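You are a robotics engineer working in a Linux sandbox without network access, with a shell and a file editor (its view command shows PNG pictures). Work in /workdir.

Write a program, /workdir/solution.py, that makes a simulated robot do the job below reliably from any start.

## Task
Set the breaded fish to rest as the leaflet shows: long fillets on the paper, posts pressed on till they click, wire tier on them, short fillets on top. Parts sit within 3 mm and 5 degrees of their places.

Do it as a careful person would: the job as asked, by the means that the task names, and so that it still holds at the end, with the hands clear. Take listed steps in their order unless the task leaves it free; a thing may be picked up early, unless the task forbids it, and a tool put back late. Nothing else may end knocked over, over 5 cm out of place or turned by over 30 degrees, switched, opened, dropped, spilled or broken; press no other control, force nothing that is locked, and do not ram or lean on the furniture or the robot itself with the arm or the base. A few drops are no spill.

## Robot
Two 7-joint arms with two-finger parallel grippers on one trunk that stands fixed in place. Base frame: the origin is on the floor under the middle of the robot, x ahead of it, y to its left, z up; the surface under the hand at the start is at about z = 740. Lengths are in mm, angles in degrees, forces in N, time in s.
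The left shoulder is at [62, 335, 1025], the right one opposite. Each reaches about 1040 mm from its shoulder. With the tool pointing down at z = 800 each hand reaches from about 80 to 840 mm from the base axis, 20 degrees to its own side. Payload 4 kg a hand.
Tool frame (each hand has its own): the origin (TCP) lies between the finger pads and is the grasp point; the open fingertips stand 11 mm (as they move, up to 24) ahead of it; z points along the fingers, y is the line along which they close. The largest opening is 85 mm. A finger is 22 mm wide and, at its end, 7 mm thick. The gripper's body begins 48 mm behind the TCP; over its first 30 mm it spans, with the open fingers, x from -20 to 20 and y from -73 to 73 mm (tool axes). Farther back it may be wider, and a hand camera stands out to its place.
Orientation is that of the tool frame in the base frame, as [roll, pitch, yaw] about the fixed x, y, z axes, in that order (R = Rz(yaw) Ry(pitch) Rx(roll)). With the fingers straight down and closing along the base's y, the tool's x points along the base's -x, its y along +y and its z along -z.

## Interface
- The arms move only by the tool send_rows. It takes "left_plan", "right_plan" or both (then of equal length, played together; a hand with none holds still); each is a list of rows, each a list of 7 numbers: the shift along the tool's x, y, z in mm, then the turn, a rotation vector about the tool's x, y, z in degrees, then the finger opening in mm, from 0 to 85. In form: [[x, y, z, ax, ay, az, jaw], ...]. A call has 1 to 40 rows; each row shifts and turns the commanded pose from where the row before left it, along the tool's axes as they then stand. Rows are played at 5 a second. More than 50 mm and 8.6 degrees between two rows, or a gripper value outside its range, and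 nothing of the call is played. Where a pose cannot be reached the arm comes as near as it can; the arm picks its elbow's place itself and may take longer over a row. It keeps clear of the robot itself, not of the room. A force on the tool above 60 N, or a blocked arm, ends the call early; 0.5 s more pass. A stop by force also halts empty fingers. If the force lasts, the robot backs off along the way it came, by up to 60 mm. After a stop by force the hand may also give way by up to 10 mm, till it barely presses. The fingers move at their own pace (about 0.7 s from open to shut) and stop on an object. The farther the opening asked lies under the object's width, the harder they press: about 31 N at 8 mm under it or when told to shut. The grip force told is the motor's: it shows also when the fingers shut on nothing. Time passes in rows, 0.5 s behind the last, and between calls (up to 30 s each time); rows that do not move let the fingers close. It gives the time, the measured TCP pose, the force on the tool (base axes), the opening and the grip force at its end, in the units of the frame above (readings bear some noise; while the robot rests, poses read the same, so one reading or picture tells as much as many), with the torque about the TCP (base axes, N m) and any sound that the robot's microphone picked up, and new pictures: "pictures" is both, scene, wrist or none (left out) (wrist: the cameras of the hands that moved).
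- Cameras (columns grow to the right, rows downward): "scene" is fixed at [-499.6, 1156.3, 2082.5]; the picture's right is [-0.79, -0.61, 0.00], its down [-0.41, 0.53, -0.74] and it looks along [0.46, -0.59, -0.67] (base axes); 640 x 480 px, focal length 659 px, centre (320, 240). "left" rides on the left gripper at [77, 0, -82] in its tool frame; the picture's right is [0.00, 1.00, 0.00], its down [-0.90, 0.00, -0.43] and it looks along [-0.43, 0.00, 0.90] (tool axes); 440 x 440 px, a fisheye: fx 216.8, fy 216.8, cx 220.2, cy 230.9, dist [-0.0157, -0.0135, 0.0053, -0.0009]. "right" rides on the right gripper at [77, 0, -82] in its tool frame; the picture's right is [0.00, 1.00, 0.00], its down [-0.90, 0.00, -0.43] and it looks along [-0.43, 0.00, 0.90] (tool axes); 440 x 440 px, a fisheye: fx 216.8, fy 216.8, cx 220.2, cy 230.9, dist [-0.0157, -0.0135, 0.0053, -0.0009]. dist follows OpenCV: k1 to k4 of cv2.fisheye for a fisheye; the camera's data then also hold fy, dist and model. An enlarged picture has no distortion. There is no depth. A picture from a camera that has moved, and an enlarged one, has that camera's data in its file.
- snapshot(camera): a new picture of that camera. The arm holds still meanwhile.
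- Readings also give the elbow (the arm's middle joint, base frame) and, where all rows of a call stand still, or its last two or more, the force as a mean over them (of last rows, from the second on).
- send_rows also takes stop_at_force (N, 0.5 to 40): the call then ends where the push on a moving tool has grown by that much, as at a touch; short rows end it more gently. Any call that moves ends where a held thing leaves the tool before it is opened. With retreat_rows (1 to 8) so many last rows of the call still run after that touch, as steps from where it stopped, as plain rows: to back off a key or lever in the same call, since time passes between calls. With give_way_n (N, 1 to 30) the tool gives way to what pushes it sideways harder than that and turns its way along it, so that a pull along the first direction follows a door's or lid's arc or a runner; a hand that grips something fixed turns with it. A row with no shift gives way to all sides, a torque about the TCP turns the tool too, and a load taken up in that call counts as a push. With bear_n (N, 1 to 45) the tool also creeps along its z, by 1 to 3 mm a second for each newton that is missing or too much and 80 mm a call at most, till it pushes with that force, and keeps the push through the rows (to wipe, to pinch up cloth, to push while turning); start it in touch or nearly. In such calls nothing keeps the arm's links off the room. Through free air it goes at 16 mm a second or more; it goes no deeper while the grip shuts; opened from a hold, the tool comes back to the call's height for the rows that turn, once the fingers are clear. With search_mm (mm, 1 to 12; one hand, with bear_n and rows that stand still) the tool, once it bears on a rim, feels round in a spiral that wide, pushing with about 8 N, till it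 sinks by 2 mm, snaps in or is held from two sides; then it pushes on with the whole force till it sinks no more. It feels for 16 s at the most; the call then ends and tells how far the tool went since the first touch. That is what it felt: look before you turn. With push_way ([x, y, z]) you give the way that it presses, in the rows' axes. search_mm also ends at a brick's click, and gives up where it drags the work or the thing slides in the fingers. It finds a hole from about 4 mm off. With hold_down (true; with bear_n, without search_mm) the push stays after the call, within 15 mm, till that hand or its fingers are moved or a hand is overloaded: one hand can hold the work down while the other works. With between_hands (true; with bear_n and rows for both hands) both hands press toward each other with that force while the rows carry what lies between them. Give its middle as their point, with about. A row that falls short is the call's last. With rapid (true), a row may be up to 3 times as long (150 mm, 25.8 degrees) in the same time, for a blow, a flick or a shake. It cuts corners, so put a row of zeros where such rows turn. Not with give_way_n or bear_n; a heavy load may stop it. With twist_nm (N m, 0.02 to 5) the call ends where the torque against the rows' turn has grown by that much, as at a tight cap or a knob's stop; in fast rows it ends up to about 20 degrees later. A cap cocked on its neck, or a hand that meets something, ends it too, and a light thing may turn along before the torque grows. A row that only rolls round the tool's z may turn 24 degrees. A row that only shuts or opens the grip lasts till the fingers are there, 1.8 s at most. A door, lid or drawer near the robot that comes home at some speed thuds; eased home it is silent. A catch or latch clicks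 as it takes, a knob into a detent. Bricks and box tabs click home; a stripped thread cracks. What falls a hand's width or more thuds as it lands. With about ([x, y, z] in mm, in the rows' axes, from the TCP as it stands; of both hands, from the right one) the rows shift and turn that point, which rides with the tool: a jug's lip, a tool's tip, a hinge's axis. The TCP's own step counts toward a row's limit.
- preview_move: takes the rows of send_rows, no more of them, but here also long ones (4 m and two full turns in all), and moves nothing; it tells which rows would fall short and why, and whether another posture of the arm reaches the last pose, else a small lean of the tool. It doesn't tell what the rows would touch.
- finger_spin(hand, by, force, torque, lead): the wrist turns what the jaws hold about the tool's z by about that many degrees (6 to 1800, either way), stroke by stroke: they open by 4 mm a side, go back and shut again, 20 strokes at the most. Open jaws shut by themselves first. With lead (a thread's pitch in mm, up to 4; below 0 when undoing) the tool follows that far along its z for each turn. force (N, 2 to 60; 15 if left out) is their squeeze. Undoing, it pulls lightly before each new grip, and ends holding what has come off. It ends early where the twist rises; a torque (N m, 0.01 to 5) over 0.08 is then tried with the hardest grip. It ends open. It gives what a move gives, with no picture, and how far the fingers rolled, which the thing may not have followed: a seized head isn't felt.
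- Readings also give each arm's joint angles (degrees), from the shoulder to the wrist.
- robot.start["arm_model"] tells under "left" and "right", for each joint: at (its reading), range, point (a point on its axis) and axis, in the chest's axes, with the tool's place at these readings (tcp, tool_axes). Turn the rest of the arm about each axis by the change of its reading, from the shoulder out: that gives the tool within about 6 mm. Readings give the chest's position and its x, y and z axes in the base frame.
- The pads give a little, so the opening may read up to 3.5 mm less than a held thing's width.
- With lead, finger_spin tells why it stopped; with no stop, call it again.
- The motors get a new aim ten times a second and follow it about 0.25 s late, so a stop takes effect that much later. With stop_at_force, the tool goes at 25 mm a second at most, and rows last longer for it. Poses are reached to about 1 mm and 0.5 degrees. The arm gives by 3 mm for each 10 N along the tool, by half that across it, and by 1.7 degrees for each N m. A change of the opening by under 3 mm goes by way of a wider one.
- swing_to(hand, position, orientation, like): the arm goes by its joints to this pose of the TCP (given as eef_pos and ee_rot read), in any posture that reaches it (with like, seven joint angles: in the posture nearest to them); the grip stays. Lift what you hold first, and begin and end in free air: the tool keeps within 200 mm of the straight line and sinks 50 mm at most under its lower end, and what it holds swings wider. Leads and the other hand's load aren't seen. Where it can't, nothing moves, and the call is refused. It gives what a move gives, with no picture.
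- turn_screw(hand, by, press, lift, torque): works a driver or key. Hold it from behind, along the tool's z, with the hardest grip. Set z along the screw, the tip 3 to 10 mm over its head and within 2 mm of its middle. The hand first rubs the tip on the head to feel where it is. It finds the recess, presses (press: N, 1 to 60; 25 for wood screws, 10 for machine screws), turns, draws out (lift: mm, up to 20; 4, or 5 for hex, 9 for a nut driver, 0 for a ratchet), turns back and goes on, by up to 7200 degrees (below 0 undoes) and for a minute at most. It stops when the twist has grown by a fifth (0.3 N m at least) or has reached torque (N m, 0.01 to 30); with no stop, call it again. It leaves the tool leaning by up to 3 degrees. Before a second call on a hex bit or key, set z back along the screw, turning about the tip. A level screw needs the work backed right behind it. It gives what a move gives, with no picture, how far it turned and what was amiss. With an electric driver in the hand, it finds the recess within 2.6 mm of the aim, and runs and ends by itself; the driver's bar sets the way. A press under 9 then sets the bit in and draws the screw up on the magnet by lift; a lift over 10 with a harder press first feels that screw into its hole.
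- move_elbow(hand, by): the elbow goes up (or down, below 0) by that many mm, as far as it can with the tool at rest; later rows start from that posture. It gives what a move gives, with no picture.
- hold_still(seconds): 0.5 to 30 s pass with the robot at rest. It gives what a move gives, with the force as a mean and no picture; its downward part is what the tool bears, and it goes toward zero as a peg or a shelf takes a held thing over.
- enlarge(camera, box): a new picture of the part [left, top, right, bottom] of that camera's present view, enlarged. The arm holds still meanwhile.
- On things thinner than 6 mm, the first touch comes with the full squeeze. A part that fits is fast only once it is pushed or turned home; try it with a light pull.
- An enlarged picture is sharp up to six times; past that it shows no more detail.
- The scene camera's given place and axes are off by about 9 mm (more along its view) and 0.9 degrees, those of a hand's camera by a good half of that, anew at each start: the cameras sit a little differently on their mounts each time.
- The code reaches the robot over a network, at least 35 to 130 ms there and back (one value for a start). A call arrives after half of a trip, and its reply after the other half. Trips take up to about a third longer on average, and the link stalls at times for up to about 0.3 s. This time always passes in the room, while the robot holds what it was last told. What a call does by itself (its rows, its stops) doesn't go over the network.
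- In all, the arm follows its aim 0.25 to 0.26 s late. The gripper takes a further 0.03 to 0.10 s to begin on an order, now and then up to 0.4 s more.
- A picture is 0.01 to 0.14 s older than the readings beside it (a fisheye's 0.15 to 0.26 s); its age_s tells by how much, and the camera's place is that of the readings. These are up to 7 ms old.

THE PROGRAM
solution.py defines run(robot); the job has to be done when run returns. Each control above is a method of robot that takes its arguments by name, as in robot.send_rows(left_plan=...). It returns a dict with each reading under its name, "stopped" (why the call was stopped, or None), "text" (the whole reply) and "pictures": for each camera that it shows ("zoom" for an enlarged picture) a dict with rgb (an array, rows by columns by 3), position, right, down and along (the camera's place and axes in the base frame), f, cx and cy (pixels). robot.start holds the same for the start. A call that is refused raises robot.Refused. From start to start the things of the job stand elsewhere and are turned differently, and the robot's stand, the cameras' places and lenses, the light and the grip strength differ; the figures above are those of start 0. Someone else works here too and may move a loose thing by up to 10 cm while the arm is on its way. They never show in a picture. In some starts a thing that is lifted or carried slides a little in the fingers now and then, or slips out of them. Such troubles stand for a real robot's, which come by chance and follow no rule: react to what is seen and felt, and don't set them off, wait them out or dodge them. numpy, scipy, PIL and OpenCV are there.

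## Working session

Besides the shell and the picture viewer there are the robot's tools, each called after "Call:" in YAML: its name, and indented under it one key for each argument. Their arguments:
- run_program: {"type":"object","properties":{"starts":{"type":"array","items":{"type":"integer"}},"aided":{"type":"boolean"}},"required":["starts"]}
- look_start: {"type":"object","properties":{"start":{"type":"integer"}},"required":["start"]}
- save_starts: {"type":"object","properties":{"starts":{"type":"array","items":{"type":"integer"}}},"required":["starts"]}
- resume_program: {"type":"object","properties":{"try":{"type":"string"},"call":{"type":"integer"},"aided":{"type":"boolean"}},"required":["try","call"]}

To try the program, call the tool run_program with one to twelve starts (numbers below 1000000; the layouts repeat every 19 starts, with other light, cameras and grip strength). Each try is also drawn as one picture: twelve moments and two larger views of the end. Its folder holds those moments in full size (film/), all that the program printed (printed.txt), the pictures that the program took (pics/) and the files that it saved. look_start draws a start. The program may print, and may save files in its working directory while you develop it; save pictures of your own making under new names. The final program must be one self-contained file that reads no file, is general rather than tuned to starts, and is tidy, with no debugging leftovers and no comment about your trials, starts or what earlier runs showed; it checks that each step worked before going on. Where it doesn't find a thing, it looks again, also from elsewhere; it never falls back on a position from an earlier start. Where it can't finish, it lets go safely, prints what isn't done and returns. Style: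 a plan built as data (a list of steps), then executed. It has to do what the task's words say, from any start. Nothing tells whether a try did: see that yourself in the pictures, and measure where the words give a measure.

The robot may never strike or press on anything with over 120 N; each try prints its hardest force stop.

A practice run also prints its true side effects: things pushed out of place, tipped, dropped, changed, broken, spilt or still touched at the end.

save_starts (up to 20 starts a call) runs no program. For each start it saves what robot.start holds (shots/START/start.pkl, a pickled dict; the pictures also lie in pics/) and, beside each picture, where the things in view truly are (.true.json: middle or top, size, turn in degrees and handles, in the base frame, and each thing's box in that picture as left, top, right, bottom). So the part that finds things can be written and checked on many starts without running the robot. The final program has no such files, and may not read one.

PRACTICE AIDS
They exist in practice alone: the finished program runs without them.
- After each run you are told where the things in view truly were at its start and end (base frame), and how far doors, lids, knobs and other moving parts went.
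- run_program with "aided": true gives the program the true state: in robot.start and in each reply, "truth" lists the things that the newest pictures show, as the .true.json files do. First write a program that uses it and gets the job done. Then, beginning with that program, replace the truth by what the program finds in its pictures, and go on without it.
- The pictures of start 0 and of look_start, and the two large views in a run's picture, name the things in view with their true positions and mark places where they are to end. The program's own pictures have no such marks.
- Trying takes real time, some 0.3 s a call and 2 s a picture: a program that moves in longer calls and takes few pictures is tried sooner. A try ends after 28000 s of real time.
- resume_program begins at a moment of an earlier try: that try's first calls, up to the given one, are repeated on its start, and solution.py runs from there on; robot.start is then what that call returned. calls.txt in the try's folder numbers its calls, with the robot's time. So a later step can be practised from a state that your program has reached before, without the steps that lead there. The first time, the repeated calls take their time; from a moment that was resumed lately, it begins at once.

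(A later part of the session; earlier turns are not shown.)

```bash
cd /workdir/dev; cat a_core.py b_arm.py c_view.py
```

```text
"""Set breaded fish to rest on a two-tier stand, as the leaflet shows.

Lengths are in mm, angles in degrees, forces in N. A pose is a 4x4 matrix in the
base frame. Every thing has its own frame with the origin in the middle of its foot.
"""
import itertools
from contextlib import suppress
from dataclasses import dataclass, replace
from functools import cache, cached_property

import cv2
import numpy as np
from scipy.fft import fft2, ifft2, next_fast_len
from scipy.ndimage import gaussian_filter1d
from scipy.optimize import least_squares
from scipy.spatial import cKDTree
from scipy.spatial.transform import Rotation


class Trouble(Exception):
    """An attempt did not work; the step may be tried again."""


# ---------------------------------------------------------------- geometry

UP = np.array([0.0, 0.0, 1.0])


def shift(x=0.0, y=0.0, z=0.0):
    pose = np.eye(4)
    pose[:3, 3] = x, y, z
    return pose


def turn(x=0.0, y=0.0, z=0.0):
    pose = np.eye(4)
    pose[:3, :3] = Rotation.from_rotvec([x, y, z], degrees=True).as_matrix()
    return pose


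def flat(x, y, z, yaw):
    return shift(x, y, z) @ turn(z=yaw)


def pointing(yaw=0.0, lean=0.0):
    """Fingers down; a positive lean tips the wrist over the way that raises the camera."""
    return turn(z=yaw) @ turn(y=180.0 + lean)


def inverse(pose):
    return np.linalg.inv(pose)


def apply(pose, points):
    return np.asarray(points, float) @ pose[:3, :3].T + pose[:3, 3]


def raised(pose, height):
    return shift(z=height) @ pose


def unit(vector):
    return vector / (np.linalg.norm(vector, axis=-1, keepdims=True) + 1e-12)


def wrap(angle):
    return (angle + 180.0) % 360.0 - 180.0


def rotvec(pose):
    return Rotation.from_matrix(pose[:3, :3]).as_rotvec(degrees=True)


def yaw_of(pose):
    """The turn about the vertical, read from the y axis."""
    return np.degrees(np.arctan2(-pose[0, 1], pose[1, 1]))


def tilt_of(pose):
    return np.degrees(np.arccos(np.clip(pose[2, 2], -1.0, 1.0)))


def apart(a, b):
    """The level distance between two poses."""
    return float(np.linalg.norm(a[:2, 3] - b[:2, 3]))


def mismatch(a, b):
    """The distance and the angle between two poses."""
    return np.linalg.norm(a[:3, 3] - b[:3, 3]), np.linalg.norm(rotvec(inverse(a) @ b))


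def towards(pose, a, b, share):
    """The pose shifted and turned by a share of what leads from pose a to pose b."""
    moved = turn(*(share * rotvec(b @ inverse(a)))) @ pose
    moved[:3, 3] = pose[:3, 3] + share * (b - a)[:3, 3]
    return moved


def lattice(xs, ys, z=0.0):
    x, y = np.meshgrid(xs, ys)
    return np.stack([x, y, np.full(x.shape, float(z))], -1)


def fingertip(jaw):
    """How far the fingertips stand ahead of the TCP at this opening."""
    return 11.0 + 0.94 * (np.sqrt(57.15 ** 2 - (jaw / 2.0 - 4.9) ** 2) - 43.0)


def hand_boxes(jaw):
    """The hand as boxes (low corner, high corner) in the tool frame, folded at y = 0."""
    tip, pad = fingertip(jaw), jaw / 2.0
    return np.array([
        [[-11, pad, tip - 43], [11, pad + 7, tip]],
        [[-9, pad, tip - 43], [9, pad + 14, tip - 6]],
        [[-19, pad - 3, -60], [19, min(pad + 42, 73), tip - 43]],
        [[-20, -9, -110], [20, 73, -48]],
        [[-55, -9, -320], [45, 47, -62]],
        [[40, -9, -180], [90, 47, -138]],
        [[62, -9, -120], [106, 17, -74]]], float)


def skin(box, pitch):
    """Points all over the faces of a box."""
    sides = [np.linspace(a, b, int((b - a) / pitch) + 2) for a, b in box.T]
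    points = np.stack(np.meshgrid(*sides), -1).reshape(-1, 3)
    return points[((points == box[0]) | (points == box[1])).any(1)]


@cache
def hand_cloud(jaw):
    """Points all over the hand, with the room between its fingers and a margin round its body."""
    boxes, margins, pitches = hand_boxes(jaw), (0, 0, 2, 6, 6, 8, 8), (3, 3, 5, 7, 12, 12, 8)
    boxes[0, 0, 1] = 0.0
    half = np.concatenate([skin(box + [[-margin], [margin]], pitch)
                           for box, margin, pitch in zip(boxes, margins, pitches)])
    return np.concatenate([half, half * [1, -1, 1]])


# ---------------------------------------------------------------- the arms

OPEN = 85.0
PARKS = {"left": (310.0, 590.0, 940.0), "right": (385.0, -470.0, 940.0)}  # clear of the pan, the upper arm not upright


class Arm:
    """One arm with its hand and camera."""

    def __init__(self, robot, side, readings):
        self.robot, self.side, self.readings = robot, side, readings
        self.outward = 1.0 if side == "left" else -1.0
        self.park = shift(*PARKS[side]) @ pointing(180.0)
        self.aim = self.pose
        self.jaw = min(self.width, OPEN)
        model = robot.start["arm_model"][side]
        joints = np.array(model["point"]) @ readings["chest axes"] + readings["chest position"]
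        self.chain = list(zip(joints, np.array(model["axis"]) @ readings["chest axes"], model["at"]))
        self.shoulder = joints[1]
        self.upper = np.linalg.norm(joints[3] - joints[1])
        self.fore = np.linalg.norm(joints[5] - joints[3])
        self.hand = np.linalg.norm(np.subtract(model["tcp"], model["point"][5]))
        self.roll_sign = np.sign(np.dot(model["axis"][6], self.pose[:3, 2]))
        hinge = np.array(model["axis"][5]) * np.sign(model["at"][5])
        self.roll_zero = model["at"][6] - self._roll(hinge, self.pose)
        picture = robot.start["pictures"][side]
        axes = np.stack([picture["right"], picture["down"], picture["along"]], 1)
        camera = shift(*picture["position"]) @ turn(*Rotation.from_matrix(axes).as_rotvec(degrees=True))
        self.eye = inverse(self.pose) @ camera  # the camera's pose in the tool frame

    @property
    def pose(self):
        pose = shift(*self.readings[self.side + "_eef_pos"])
        angles = self.readings[self.side + "_ee_rot"]
        pose[:3, :3] = Rotation.from_euler("xyz", angles, degrees=True).as_matrix()
        return pose

    @property
    def width(self):
        return float(self.readings[self.side + "_grip_width"])

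    @property
    def weight(self):
        return -self.readings[self.side + "_ft_force"][2]

    @property
    def torque(self):
        return np.hypot(*self.readings[self.side + "_wrist_torque"][:2])

    @property
    def joints(self):
        return self.readings[self.side + "_joint angles"]

    def _roll(self, hinge, pose):
        return self.roll_sign * np.degrees(np.arctan2(hinge @ pose[:3, 0], hinge @ pose[:3, 1]))

    def links(self, pose):
        """With the elbow up: where the shoulder, the elbow, the wrist and the TCP are."""
        wrist = pose[:3, 3] - self.hand * pose[:3, 2]
        ahead, length = unit(wrist - self.shoulder), np.linalg.norm(wrist - self.shoulder)
        cos = np.clip((self.upper ** 2 + length ** 2 - self.fore ** 2) / (2 * self.upper * length), -1, 1)
        elbow = self.shoulder + self.upper * (ahead * cos + unit(UP - ahead * ahead[2]) * np.sqrt(1 - cos ** 2))
        return np.array([self.shoulder, elbow, wrist, pose[:3, 3]])

    def swings(self, poses):
        """How far the elbow will be from its upper place before each row, as the joints move no more than they must."""
        angles, swings = np.array(self.joints), []
        for last, pose in zip([self.aim] + poses, poses):
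            frame, points, axes = np.eye(4), [], []
            for (point, axis, zero), angle in zip(self.chain, angles):
                points.append(apply(frame, point))
                axes.append(frame[:3, :3] @ axis)
                frame = frame @ shift(*point) @ turn(*((angle - zero) * axis)) @ shift(*-point)
            rates = np.hstack([np.radians(np.cross(axes, last[:3, 3] - points)), axes])
            angles += np.append((pose - last)[:3, 3], rotvec(pose @ inverse(last))) @ np.linalg.pinv(rates, 1e-3)
            swings.append(np.linalg.norm(points[3] - self.links(last)[1]))
        return np.array(swings)

    def gap(self, pose, other, other_pose):
        """How near the middle lines of the two arms come."""
        lines = [np.linspace(links[:-1], links[1:], 8).reshape(-1, 3)
                 for links in (self.links(pose), other.links(other_pose))]
        return np.linalg.norm(lines[0][:, None] - lines[1], axis=2).min()

    def posture(self, pose):
        """With the elbow up: the room left in the joints (0 at the edge of use), and joint 7."""
        shoulder, elbow, wrist, _ = self.links(pose)
        span, forearm = wrist - shoulder, unit(wrist - elbow)
        length, across = np.linalg.norm(span), unit(np.cross(UP, span))
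        hinge = unit(np.cross(forearm, pose[:3, 2]))
        bend = np.degrees(np.arccos(np.clip(forearm @ pose[:3, 2], -1, 1)))
        roll = wrap(self.roll_zero + self._roll(hinge, pose))
        room = min((self.upper + self.fore - 14 - length) / 2, (length - 265) / 2,
                   (np.hypot(*span[:2]) - 150) / 2, 112 - bend, bend - 10,
                   60 * (hinge @ across + 0.3), 162 - abs(roll))
        return room, roll

    def room(self, *poses):
        return min(self.posture(pose)[0] for pose in poses)

    def sweep(self, start, goal, roll):
        """The turn about the vertical from start, with joint 7 at roll, that keeps joint 7 in range."""
        short = wrap(yaw_of(goal) - yaw_of(start))
        by_joint = -self.roll_sign * (self.posture(goal)[1] - roll)
        return short + 360.0 * round((by_joint - short) / 360.0)

    @staticmethod
    def between(start, goal, sweep, share, load=None):
        """A pose on the way. A load (its pose in the tool frame) goes straight and keeps its tilt."""
        if load is None:
            ends = [rotvec(p @ inverse(pointing(yaw_of(p)))) for p in (start, goal)]
            pose = turn(*(ends[0] + share * (ends[1] - ends[0]))) @ pointing(yaw_of(start) + share * sweep)
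            point = np.zeros(3)
        else:
            rest = rotvec(inverse(start) @ turn(z=-sweep) @ goal)
            pose = turn(z=share * sweep) @ start @ turn(*(share * rest))
            point = load[:3, 3]
        pose[:3, 3] = (1 - share) * apply(start, point) + share * apply(goal, point) - pose[:3, :3] @ point
        return pose

    def way(self, start, goal, load):
        """Poses along the way from start to goal, to check it by."""
        sweep = self.sweep(start, goal, self.posture(start)[1])
        count = 3 + int(max(abs(sweep) / 15.0, apart(start, goal) / 40.0))
        return [self.between(start, goal, sweep, share, load) for share in np.linspace(0, 1, count)]

    def leg(self, start, goal, sweep, pace, load=None):
        """The poses of the rows from start to goal, easing in and out."""
        reach = 0.0 if load is None else np.linalg.norm(load[:2, 3]) * np.radians(abs(sweep))
        angle = abs(sweep) + np.linalg.norm(rotvec(inverse(start) @ turn(z=-sweep) @ goal))
        lean = np.degrees(np.arccos(np.clip(-min(start[2, 2], goal[2, 2], key=abs), -1, 1)))
        need = max((mismatch(start, goal)[0] + reach) / pace, angle * (1 + lean / 90) / min(7.5, pace / 4))
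        count = int(np.ceil(need)) + (2 if need > 1 else 0) or 1
        steps = np.minimum(np.minimum(np.arange(1, count + 1), np.arange(count, 0, -1)), 2)
        return [self.between(start, goal, sweep, s, load) for s in np.cumsum(steps) / steps.sum()]

    def call(self, control, **arguments):
        reply = getattr(self.robot, control)(**arguments)
        self.readings.update({key: value for key, value in reply.items() if key != "pictures"})
        return reply

    def play(self, poses, **options):
        """Send the poses as rows. Returns the last reply."""
        for first in range(0, len(poses), 40):
            rows = []
            for pose in poses[first:first + 40]:
                step = inverse(self.aim) @ pose
                rows.append([*map(float, step[:3, 3]), *map(float, rotvec(step)), float(self.jaw)])
                self.aim = pose
            reply = self.call("send_rows", **{self.side + "_plan": rows}, **options)
            if reply["stopped"] or "bear_n" in options:
                self.aim = self.pose
                break
        return reply

    def glide(self, poses, mind=None):
        """Play the poses, pausing to raise the elbow wherever it begins to swing wide.

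        With something to mind, go warily, a short stretch at a time, and call it after each.
        """
        length, options = (2, {"stop_at_force": 6.0}) if mind else (len(poses), {})
        while poses:
            swings = self.swings(poses)
            count = int(np.argmax(swings > max(70.0, swings[0] + 15.0))) or len(poses)
            for first in range(0, count, length):
                reason = self.play(poses[first:min(first + length, count)], **options)["stopped"]
                if mind:
                    mind()
                if reason:
                    raise Trouble(f"the {self.side} arm was stopped: {reason}")
            poses = poses[count:]
            if poses:
                self.call("move_elbow", hand=self.side, by=300.0)

    def move(self, *goals, pace=45.0, load=None, mind=None):
        """Go through free air by way of these poses and come to rest."""
        roll = self.joints[6]
        poses, start = [], self.aim
        for goal in goals:
            poses += self.leg(start, goal, self.sweep(start, goal, roll), pace, load)
            start, roll = goal, self.posture(goal)[1]
        for _ in range(3):
            self.glide(poses + [start] * 2, mind)
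            distance, angle = mismatch(self.pose, start)
            if distance < 4.0 and angle < 2.0:
                self.aim = towards(self.aim, self.aim, self.pose, 0.5)
                return
            self.aim = self.pose
            poses = self.leg(self.aim, start, wrap(yaw_of(start) - yaw_of(self.aim)), 20.0, load)
        raise Trouble(f"the {self.side} arm fell short of its goal")

    def straighten(self):
        """In free air, bring the elbow up and the shoulder to the middle of its range."""
        pose = self.pose
        if abs(self.joints[2]) > 30.0:
            self.call("move_elbow", hand=self.side, by=300.0)
        if abs(self.joints[2]) > 60.0:
            _, elbow, wrist, _ = self.links(pose) - self.shoulder
            like = [-np.degrees(np.arctan2(wrist[1], wrist[0])), np.degrees(np.arccos(unit(elbow)[2])), 0.0,
                    self.joints[3], 0.0, 70.0, self.posture(pose)[1]]
            with suppress(self.robot.Refused):
                self.call("swing_to", hand=self.side, like=[float(angle) for angle in like],
                          position=self.readings[self.side + "_eef_pos"],
                          orientation=self.readings[self.side + "_ee_rot"])
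        if mismatch(self.pose, pose)[0] > 0.0:
            self.aim = self.pose

    def ease(self, goal, heights):
        """Come down through heights over a pose, each time taking out the error that the arm rests with."""
        for height in heights:
            step = towards(self.aim, self.pose, goal, 0.5)
            step[:3, 3] = self.aim[:3, 3] + (raised(goal, height) - self.pose)[:3, 3] * [0.65, 0.65, 1.0]
            count = int(mismatch(self.aim, step)[0] / 8.0) + 1
            poses = [towards(self.aim, self.aim, step, (i + 1) / count) for i in range(count)]
            if self.play(poses + [step] * 2)["stopped"]:
                raise Trouble(f"the {self.side} hand was stopped on its way down")

    def lower(self, depth, force):
        """Go slowly straight down, or up where the depth is negative, till the push has grown by the force."""
        count = int(abs(depth) / 4.0) + 1
        return self.play([raised(self.aim, -depth * (i + 1) / count) for i in range(count)], stop_at_force=force)

    def bear(self, force, shifts, **options):
        """Press straight down while the tool goes through these shifts."""
        down = [float(v) for v in -self.aim[2, :3]]
        poses = [shift(*step) @ self.aim for step in shifts]
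        return self.play(poses, bear_n=force, push_way=down, **options)

    def grip(self, jaw):
        self.jaw = float(np.clip(jaw, 0.0, OPEN))
        self.play([self.aim])

    def snapshot(self):
        return View(self.call("snapshot", camera=self.side)["pictures"][self.side], self)

    def looking(self, point, yaw, lean, distance):
        """The pose at which the camera looks straight at a point; yaw counts from the shoulder's bearing."""
        pose = pointing(np.degrees(np.arctan2(*(point - self.shoulder)[1::-1])) + yaw, lean)
        camera = pose @ self.eye
        return shift(*(point - distance * camera[:3, 2] - camera[:3, 3])) @ pose


# ---------------------------------------------------------------- pictures

class View:
    """A fisheye picture of a hand's camera, with where the hand stood."""

    def __init__(self, picture, arm):
        self.arm, self.tool, self.boxes = arm, arm.pose, hand_boxes(min(arm.width, OPEN))[:4]
        self.focal = np.array([picture["f"], picture["fy"]], float)
        self.centre = np.array([picture["cx"], picture["cy"]], float)
        self.dist = picture["dist"]
        self.rgb = np.asarray(picture["rgb"])
        self.size = self.rgb.shape[1::-1]
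        self.image = np.log(self.rgb.astype(np.float32) + 12.0)

    @property
    def camera(self):
        return self.tool @ self.arm.eye

    def project(self, points):
        local = apply(inverse(self.camera), points)
        radius = np.hypot(local[..., 0], local[..., 1]) + 1e-9
        angle = np.arctan2(radius, local[..., 2])
        scale = angle * np.polyval([*self.dist[::-1], 1.0], angle ** 2) / radius
        return self.centre + self.focal * local[..., :2] * scale[..., None]

    def sees(self, points, margin=2.0, screens=()):
        """Which points lie in the picture and are hidden neither by the hand nor by the screening things."""
        pixels, eye = self.project(points), self.camera[:3, 3]
        seen = ((pixels > 2) & (pixels < np.array(self.size) - 3)).all(-1)
        seen &= unit(points - eye) @ self.camera[:3, 2] > 0.53
        solids = [(self.tool, self.boxes), (self.tool @ np.diag([1, -1, 1, 1]), self.boxes)]
        solids += [(thing.pose, thing.kind.boxes) for thing in screens]
        for pose, boxes in solids:
            origin = apply(inverse(pose), eye)
            rays = apply(inverse(pose), points) - origin + 1e-9
            for low, high in boxes:
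                a, b = (low - margin - origin) / rays, (high + margin - origin) / rays
                enter, leave = np.minimum(a, b).max(-1), np.maximum(a, b).min(-1)
                seen &= ~((enter < leave) & (enter > 0) & (enter < 1))
        return seen

    def colours(self, pixels):
        """The logarithms of red, green and blue at an array of pixels with two leading axes."""
        u, v = pixels[..., 0].astype(np.float32), pixels[..., 1].astype(np.float32)
        return cv2.remap(self.image, u, v, cv2.INTER_LINEAR, borderMode=cv2.BORDER_REPLICATE)

    def overhead(self, xs, ys, height):
        """The colours on a level grid, and weights that tell how well each cell is seen."""
        def spread(values):
            return cv2.resize(values.astype(np.float32), None, fx=4, fy=4)[4:len(ys) + 4, 4:len(xs) + 4]

        coarse = lattice(*(v[0] + (v[1] - v[0]) * (np.arange(-4, len(v) + 8, 4) + 1.5) for v in (xs, ys)), height)
        rays = self.camera[:3, 3] - coarse
        weight = self.sees(coarse, 6.0) * unit(rays)[..., 2] ** 8 * 250.0 / np.linalg.norm(rays, axis=-1)
        return self.colours(spread(self.project(coarse))), spread(weight)
```

```bash
cd /workdir/dev; cat d_fit.py e_shapes.py
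```

```text
# ---------------------------------------------------------------- fitting shapes to pictures

LEVEL = (0, 1, 5)
ANY_WAY = (0, 1, 2, 3, 4, 5)


@dataclass(eq=False)
class Part:
    """A convex piece of a thing."""
    points: np.ndarray
    tones: list             # weights of red, green and blue that give more on the part than beside it
    contrast: float = 0.02  # the fall in tone per mm that makes a fair edge
    hazy: float = 0.0       # the share of its outline that may show no edge

    def silhouette(self, eye, count):
        """Points spread evenly along the outline that is seen from the eye."""
        rays = self.points - eye
        ahead = unit(rays.mean(0))
        plane = rays @ np.linalg.svd(ahead[None])[2][1:].T / np.maximum(rays @ ahead, 1.0)[:, None]
        ring = cv2.convexHull(plane.astype(np.float32), returnPoints=False)[:, 0]
        ring = np.append(ring, ring[0])
        run = np.append(0.0, np.cumsum(np.linalg.norm(np.diff(plane[ring], axis=0), axis=1)))
        at = (np.arange(count) + 0.5) * run[-1] / count
        return np.stack([np.interp(at, run, column) for column in self.points[ring].T], 1)


def outward(ring):
    """The outward normals of a closed line in a plane."""
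    normals = unit(np.roll(ring, -1, 0) - np.roll(ring, 1, 0))[:, ::-1] * [1, -1]
    return normals * np.sign(np.sum(normals * (ring - ring.mean(0))))


def nudged(pose, change, free=ANY_WAY):
    """The pose shifted along, and turned about, those of its own six axes that are free."""
    full = np.zeros(6)
    full[list(free)] = change
    return pose @ shift(*full[:3]) @ turn(*full[3:])


class Outline:
    """The edges that one view shows near the outline that a part has at a pose."""

    COUNT = 72

    def __init__(self, view, part, pose, reach, screens):
        eye = apply(inverse(pose), view.camera[:3, 3])
        points = part.silhouette(eye, self.COUNT)
        seen = view.sees(apply(pose, points), screens=screens)
        pixels = view.project(apply(pose, points))
        normals, tangents = outward(pixels), np.roll(pixels, -1, 0) - np.roll(pixels, 1, 0)
        self.scale = view.focal[0] / np.linalg.norm(part.points.mean(0) - eye)
        self.pitch = max(0.5 / self.scale, 0.3)
        self.middle = int(reach / self.pitch) + 2
        self.steps = np.arange(-self.middle, self.middle + 1) * self.pitch
        across = self.scale * self.steps[:, None] * normals[:, None]
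        colours = np.mean([view.colours((pixels + k * tangents)[:, None] + across) for k in (-0.17, 0, 0.17)], 0)
        slopes = gaussian_filter1d(colours[seen], 2.0, axis=1, order=1, mode="nearest") / self.pitch
        fall = (-slopes @ np.transpose(part.tones)).max(-1)
        self.view, self.points, self.pixels, self.normals = view, points[seen], pixels[seen], normals[seen]
        self.fall, self.score = fall, fall / (np.abs(fall) + part.contrast)
        self.light = np.exp(gaussian_filter1d(colours[seen].mean(-1), 2.0, axis=1, mode="nearest"))

    def offsets(self, pose):
        """How far outward, in mm, the outline's points lie at another pose."""
        return np.sum((self.view.project(apply(pose, self.points)) - self.pixels) * self.normals, 1) / self.scale

    def support(self, offsets):
        """The strength of the edges at rows of such offsets."""
        columns = np.clip(np.rint(offsets / self.pitch).astype(int) + self.middle, 0, 2 * self.middle)
        return self.score[np.arange(len(self.score)), columns]

    def edges(self):
        """The offset of the strongest edge at each point, and a weight from 0 to 1 for it."""
        rough = (self.fall * (1 - 0.5 * (self.steps / self.steps[-1]) ** 2)).argmax(1)
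        linear = self.fall * self.light
        best = (linear * (np.abs(np.arange(len(self.steps)) - rough[:, None]) < 4))[:, 1:-1].argmax(1) + 1
        rows = np.arange(len(best))
        before, peak, after = (linear[rows, best + k] for k in (-1, 0, 1))
        bend = np.maximum(2 * peak - before - after, 1e-6)
        offsets = self.steps[best] + self.pitch * np.clip((after - before) / (2 * bend), -1, 1)
        return offsets, np.maximum(self.score[rows, best], 0.0)


def fit(parts, pose, views, free=LEVEL, reach=8.0, screens=()):
    """Move the pose till the parts' outlines lie on edges. Returns it and a quality up to 1."""
    size = max(np.linalg.norm(part.points, axis=1).max() for part in parts)
    units = np.array([1.0 if axis < 3 else min(57.3 / size, 1.5) for axis in free])
    tries = np.random.default_rng(0).uniform(-1, 1, (1500, len(free)))
    for span in (reach, reach / 2, 0.0, 0.0, 0.0):
        outlines = [Outline(view, part, pose, 1.5 * span + 2.5, screens) for view in views for part in parts]
        count = sum(len(outline.points) for outline in outlines)
        if count < 25:
            return pose, 0.0
        slopes = [np.stack([o.offsets(nudged(pose, step, free)) for step in np.diag(units)]) for o in outlines]
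        if span:
            votes = sum(o.support(span * tries @ slope).sum(1) for o, slope in zip(outlines, slopes))
            change = span * tries[votes.argmax()]
        else:
            offsets, weights = (np.concatenate(column) for column in zip(*(o.edges() for o in outlines)))
            slope, change = np.concatenate(slopes, 1), np.zeros(len(free))
            for _ in range(5):
                weighed = slope * weights / (1 + (change @ slope - offsets) ** 2)
                change = np.linalg.solve(weighed @ slope.T + 0.3 * np.eye(len(free)), weighed @ offsets)
        pose = nudged(pose, change * units, free)
    support = np.concatenate([o.support(change @ slope) for o, slope in zip(outlines, slopes)])
    skipped = int(parts[0].hazy * count)
    return pose, float(np.sort(support)[skipped:skipped + count // 3].mean())


def scan(parts, views, heights, yaws, low, high, most, inset=0.0):
    """The likeliest places (x, y, yaw) of parts between two corners, by their outlines from above."""
    rings = [part.silhouette(1e4 * UP, 160)[:, :2] for part in parts]
    cell = 2.0 if np.abs(rings).max() < 100 else 4.0
    xs, ys = (a + cell * np.arange(next_fast_len(int((b - a) / cell))) for a, b in zip(low, high))
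    fields, total = np.zeros((len(parts), len(ys), len(xs)), np.complex64), 0.04 * len(heights)
    for view, height in itertools.product(views, heights):
        image, weight = view.overhead(xs, ys, height)
        total = total + weight
        for field, part in zip(fields, parts):
            down, along = np.gradient(cv2.GaussianBlur(image @ np.float32(part.tones[0]), (0, 0), 0.8), cell)
            field -= weight * (along + 1j * down) / (np.hypot(along, down) + 0.4 * part.contrast)
    spectra = fft2(fields / total)
    best, best_yaw = np.full(fields.shape[1:], -1.0), np.zeros(fields.shape[1:])
    for yaw in yaws:
        kernels = np.zeros_like(fields)
        for kernel, ring in zip(kernels, rings):
            ring = ring @ turn(z=yaw)[:2, :2].T
            normals = outward(ring)
            bends = gaussian_filter1d(np.linalg.norm(normals - np.roll(normals, 1, 0), axis=1), 4, mode="wrap")
            weights = bends / bends.sum() + 0.7 / len(ring) if inset else np.ones(len(ring))
            cells = np.rint((ring - inset * normals) / cell).astype(int)
            np.add.at(kernel, (cells[:, 1], cells[:, 0]), normals @ [1, 1j] * weights / weights.sum())
        score = ifft2((spectra * fft2(kernels).conj()).mean(0)).real
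        best_yaw[score > best] = yaw
        best = np.maximum(best, score)
    places = []
    for _ in range(most):
        row, column = np.unravel_index(best.argmax(), best.shape)
        places.append((xs[column], ys[row], best_yaw[row, column]))
        cv2.circle(best, (int(column), int(row)), 9, -1.0, -1)
    return places


def dark_spots(views, low, high, known):
    """The middles (x, y) of small things that look black from every side, but for known black places."""
    cell = 2.0
    xs, ys = (np.arange(a, b, cell) for a, b in zip(low, high))
    images, weights = zip(*(view.overhead(xs, ys, TABLE + 16.0) for view in views))
    useful = np.array(weights) > np.maximum(0.4 * np.max(weights, 0), 0.01)
    red = np.where(useful, np.array(images)[..., 0], 0.0).max(0)
    usual = np.percentile(red[red > 0], 70)
    red = cv2.GaussianBlur(np.where(red > 0, red, usual).astype(np.float32), (0, 0), 1.0)
    small, large = (cv2.getStructuringElement(cv2.MORPH_ELLIPSE, (size, size)) for size in (4, 17))
    surround = cv2.morphologyEx(red, cv2.MORPH_CLOSE, large)
    darkness = (surround - red) * (surround > usual - 0.9) * ~known(lattice(xs, ys))
    spots = cv2.morphologyEx((darkness > 0.55).astype(np.uint8), cv2.MORPH_OPEN, small)
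    count, labels, _, middles = cv2.connectedComponentsWithStats(spots)
    order = sorted(range(1, count), key=lambda label: -darkness[labels == label].sum())
    return [np.array(low) + cell * middles[label] for label in order]


def calibrate(arm, views, pan):
    """Find how the arm's camera sits on its mount, from views of the paper. False if they disagree."""
    def placed(values):
        arm.eye = nudged(eye, values[:6])
        return Thing(PAN, nudged(pan.pose, values[6:9], LEVEL))

    def errors(values):
        pose = placed(values).pose
        misses = [weight * (outline.offsets(pose) - offset + values[9] / outline.scale)
                  for outline, (offset, weight) in zip(outlines, edges)]
        return np.concatenate(misses + [values[:3] / 30, values[3:6] / 4, values[9:] * reach ** 2 / 3])

    eye, values = arm.eye, np.zeros(10)
    for reach in (18.0, 12.0, 8.0, 5.0, 3.0, 2.5):
        seen = placed(values)
        outlines = [Outline(view, PAN.parts[0], seen.pose, reach, [seen]) for view in views]
        edges = [outline.edges() for outline in outlines]
        values = least_squares(errors, values, loss="soft_l1" if reach > 5 else "cauchy", f_scale=reach / 8).x
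    misfits = [np.median(np.abs(offset) + 3 * (weight < 0.5)) for offset, weight in edges if len(offset) > 20]
    agreed = len(misfits) > 2 and np.percentile(misfits, 75) < 0.9
    pan.pose = placed(values * agreed).pose
    return agreed


# ---------------------------------------------------------------- the things of the job

TABLE = 740.0
PAPER, LINER, BOARD, SEAT, TIER_SEAT, WIRES = 6.4, 12.0, 8.0, 7.0, 62.5, 6.0  # heights of what things rest on
SLOTS = (-90.0, -30.0, 30.0, 90.0)  # along the pan, for either kind of fillet
STUDS = tuple(itertools.product((-140.0, 140.0), (83.0, -83.0)))

BRIGHT, DARK = [(0.33, 0.33, 0.33)], [(-0.33, -0.33, -0.33)]
WARM, COLD, RED = [(1.0, 0.0, -1.0)], [(-1.0, 0.0, 1.0)], [(0.6, -0.6, 0.0)]
GOLDEN = [(0.6, 1.0, -0.6), (0.6, 1.4, -2.0), (0.4, 0.6, 0.0)]


@dataclass(eq=False)
class Kind:
    name: str
    parts: list         # what the cameras see of it
    boxes: np.ndarray   # what is solid of it: low and high corners
    sure: float         # the quality of a fit from which it counts as seen
    width: float = 0.0  # what the fingers read when they hold it

    @cached_property
    def cloud(self):
        """Points all over the solid boxes."""
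        return np.concatenate([skin(box, 3.0 if np.abs(self.boxes).max() < 100 else 8.0) for box in self.boxes])


@dataclass(eq=False)
class Thing:
    kind: Kind
    pose: np.ndarray
    place: int = None  # the number of the place that it is given to
    laid: int = 0      # how often it has been set down there

    @property
    def fallen(self):
        return self.kind is POST and tilt_of(self.pose) > 20.0

    @property
    def propped(self):
        """Whether it is a fillet that rests on a rim or on another fillet."""
        return self.kind in FILLETS and tilt_of(self.pose) > 0.1

    @property
    def cloud(self):
        return apply(self.pose, self.kind.cloud)

    def covers(self, points, half_x, half_y):
        """Which points lie over a rectangle round the thing's middle."""
        return (np.abs(apply(inverse(self.pose), points)[..., :2]) < [half_x, half_y]).all(-1)

    def overlaps(self, other):
        """Whether the two take up much the same room."""
        middles = [apply(thing.pose, thing.kind.boxes.mean(1)) for thing in (self, other)]
        return np.linalg.norm((middles[0][:, None] - middles[1]) * [1.0, 1.0, 1.4], axis=2).min() < 19.0


def block(half_x, half_y, *heights):
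    return np.array(list(itertools.product((-half_x, half_x), (-half_y, half_y), heights)), float)


def lathe(*rings):
    """A round body from its rings along z: (radius, height)."""
    angles = np.linspace(0, 2 * np.pi, 24, endpoint=False)
    return np.array([(r * np.cos(a), r * np.sin(a), z) for r, z in rings for a in angles])


def walls(half_x, half_y, thickness, height):
    x, y = half_x - thickness, half_y - thickness
    return np.array([[[-half_x, y, 0], [half_x, half_y, height]], [[-half_x, -half_y, 0], [half_x, -y, height]],
                     [[x, -half_y, 0], [half_x, half_y, height]], [[-half_x, -half_y, 0], [-x, half_y, height]]])


def fillet_kind(name, sections):
    """A fillet from its rounded cross-sections, from head to tail: (y, left, right, bottom, top)."""
    angles = np.linspace(0, 2 * np.pi, 16, endpoint=False)
    across, up = (np.sign(v) * np.abs(v) ** (2 / 3) / 2 + 0.5 for v in (np.cos(angles), np.sin(angles)))
    points = [np.stack([left + (right - left) * across, np.full(16, y), low + (top - low) * up], 1)
              for y, left, right, low, top in sections]
    boxes = [[[(a[1] + b[1]) / 2, a[0], 0], [(a[2] + b[2]) / 2, b[0], max(a[4], b[4])]]
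             for a, b in zip(sections, sections[1:])]
    return Kind(name, [Part(np.concatenate(points), GOLDEN)], np.array(boxes, float), 0.44, 38.5)


LONG = fillet_kind("long fillet", [
    (-68.6, -2.7, 2.4, 4.8, 11.6), (-58.1, -16, 15.6, 1, 15.5), (-42.1, -21.4, 20.9, 0, 17.5),
    (-20.1, -19.7, 19.6, 0, 20.4), (7.9, -17.5, 18.2, 0, 19.9), (39.9, -16.4, 17.2, 0, 15),
    (61.9, -9.6, 11.8, 1, 13.1), (67.9, -7.7, 6.6, 1.9, 10.7)])
SHORT = fillet_kind("short fillet", [
    (-43.9, -0.5, 9.5, 7.8, 10.9), (-38.9, -9.9, 15.2, 0.9, 16.1), (-26, -19.4, 18.3, 0.9, 18.1),
    (-13.6, -19.7, 19.7, 3.2, 17.1), (5.7, -17.1, 17.2, 0.9, 16), (29.6, -13.5, 15.5, 0.2, 15.7),
    (35.9, -10.1, 14.6, 0.7, 12.3), (43.2, 2.5, 12.3, 2.9, 8.9)])
FILLETS = (LONG, SHORT)
PAN = Kind("pan", [Part(block(125.8, 93.9, PAPER), BRIGHT, 0.04, 0.25)], walls(162.5, 106, 5, 19.5), 0.5)
TRAY = Kind("tray", [Part(block(161.5, 173.5, 29.0), COLD, 0.02, 0.25), Part(block(146.5, 159, LINER), WARM)],
            walls(158, 170.5, 5, 32), 0.33)
POST = Kind("post", [Part(lathe((9.5, 0.7), (9.5, 55.5)), DARK, 0.1, 0.35)],
            np.array([[[-8, -8, 0], [8, 8, 55]], [[-3, -3, 55], [3, 3, 72]]], float), 0.45, 19.0)
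PIN = Part(lathe((3.5, 55), (3.5, 66), (1.0, 72)), BRIGHT + COLD, 0.1)
FOOT = Part(lathe((9.5, 0.7), (9.5, 8)), DARK, 0.1, 0.5)
HANDLE = np.concatenate([block(6.4, 26.5, 32.3, 40.5), block(3.3, 29.6, 32.3, 40.5), block(3.3, 26.5, 29.2, 43.6)])
TIER = Kind("tier", [Part(apply(shift(x), HANDLE), RED, 0.03, 0.25) for x in (-140, 140)],
            np.array([[[-150, -93, 0], [150, 93, WIRES]], [[-147, -40, 0], [-133, 40, 43]],
                      [[133, -40, 0], [147, 40, 43]]], float), 0.45, 13.0)
LEAFLET = Kind("leaflet", [Part(np.array([[x, y, 2.04 * y] for x in (-210, 210) for y in (0, 130)]), COLD, 0.02, 0.3)],
               np.array([[[-212, 13 * k, 26.5 * k], [212, 193 - 6 * k, 26.5 * (k + 1)]] for k in range(10)]), 0.3)
```

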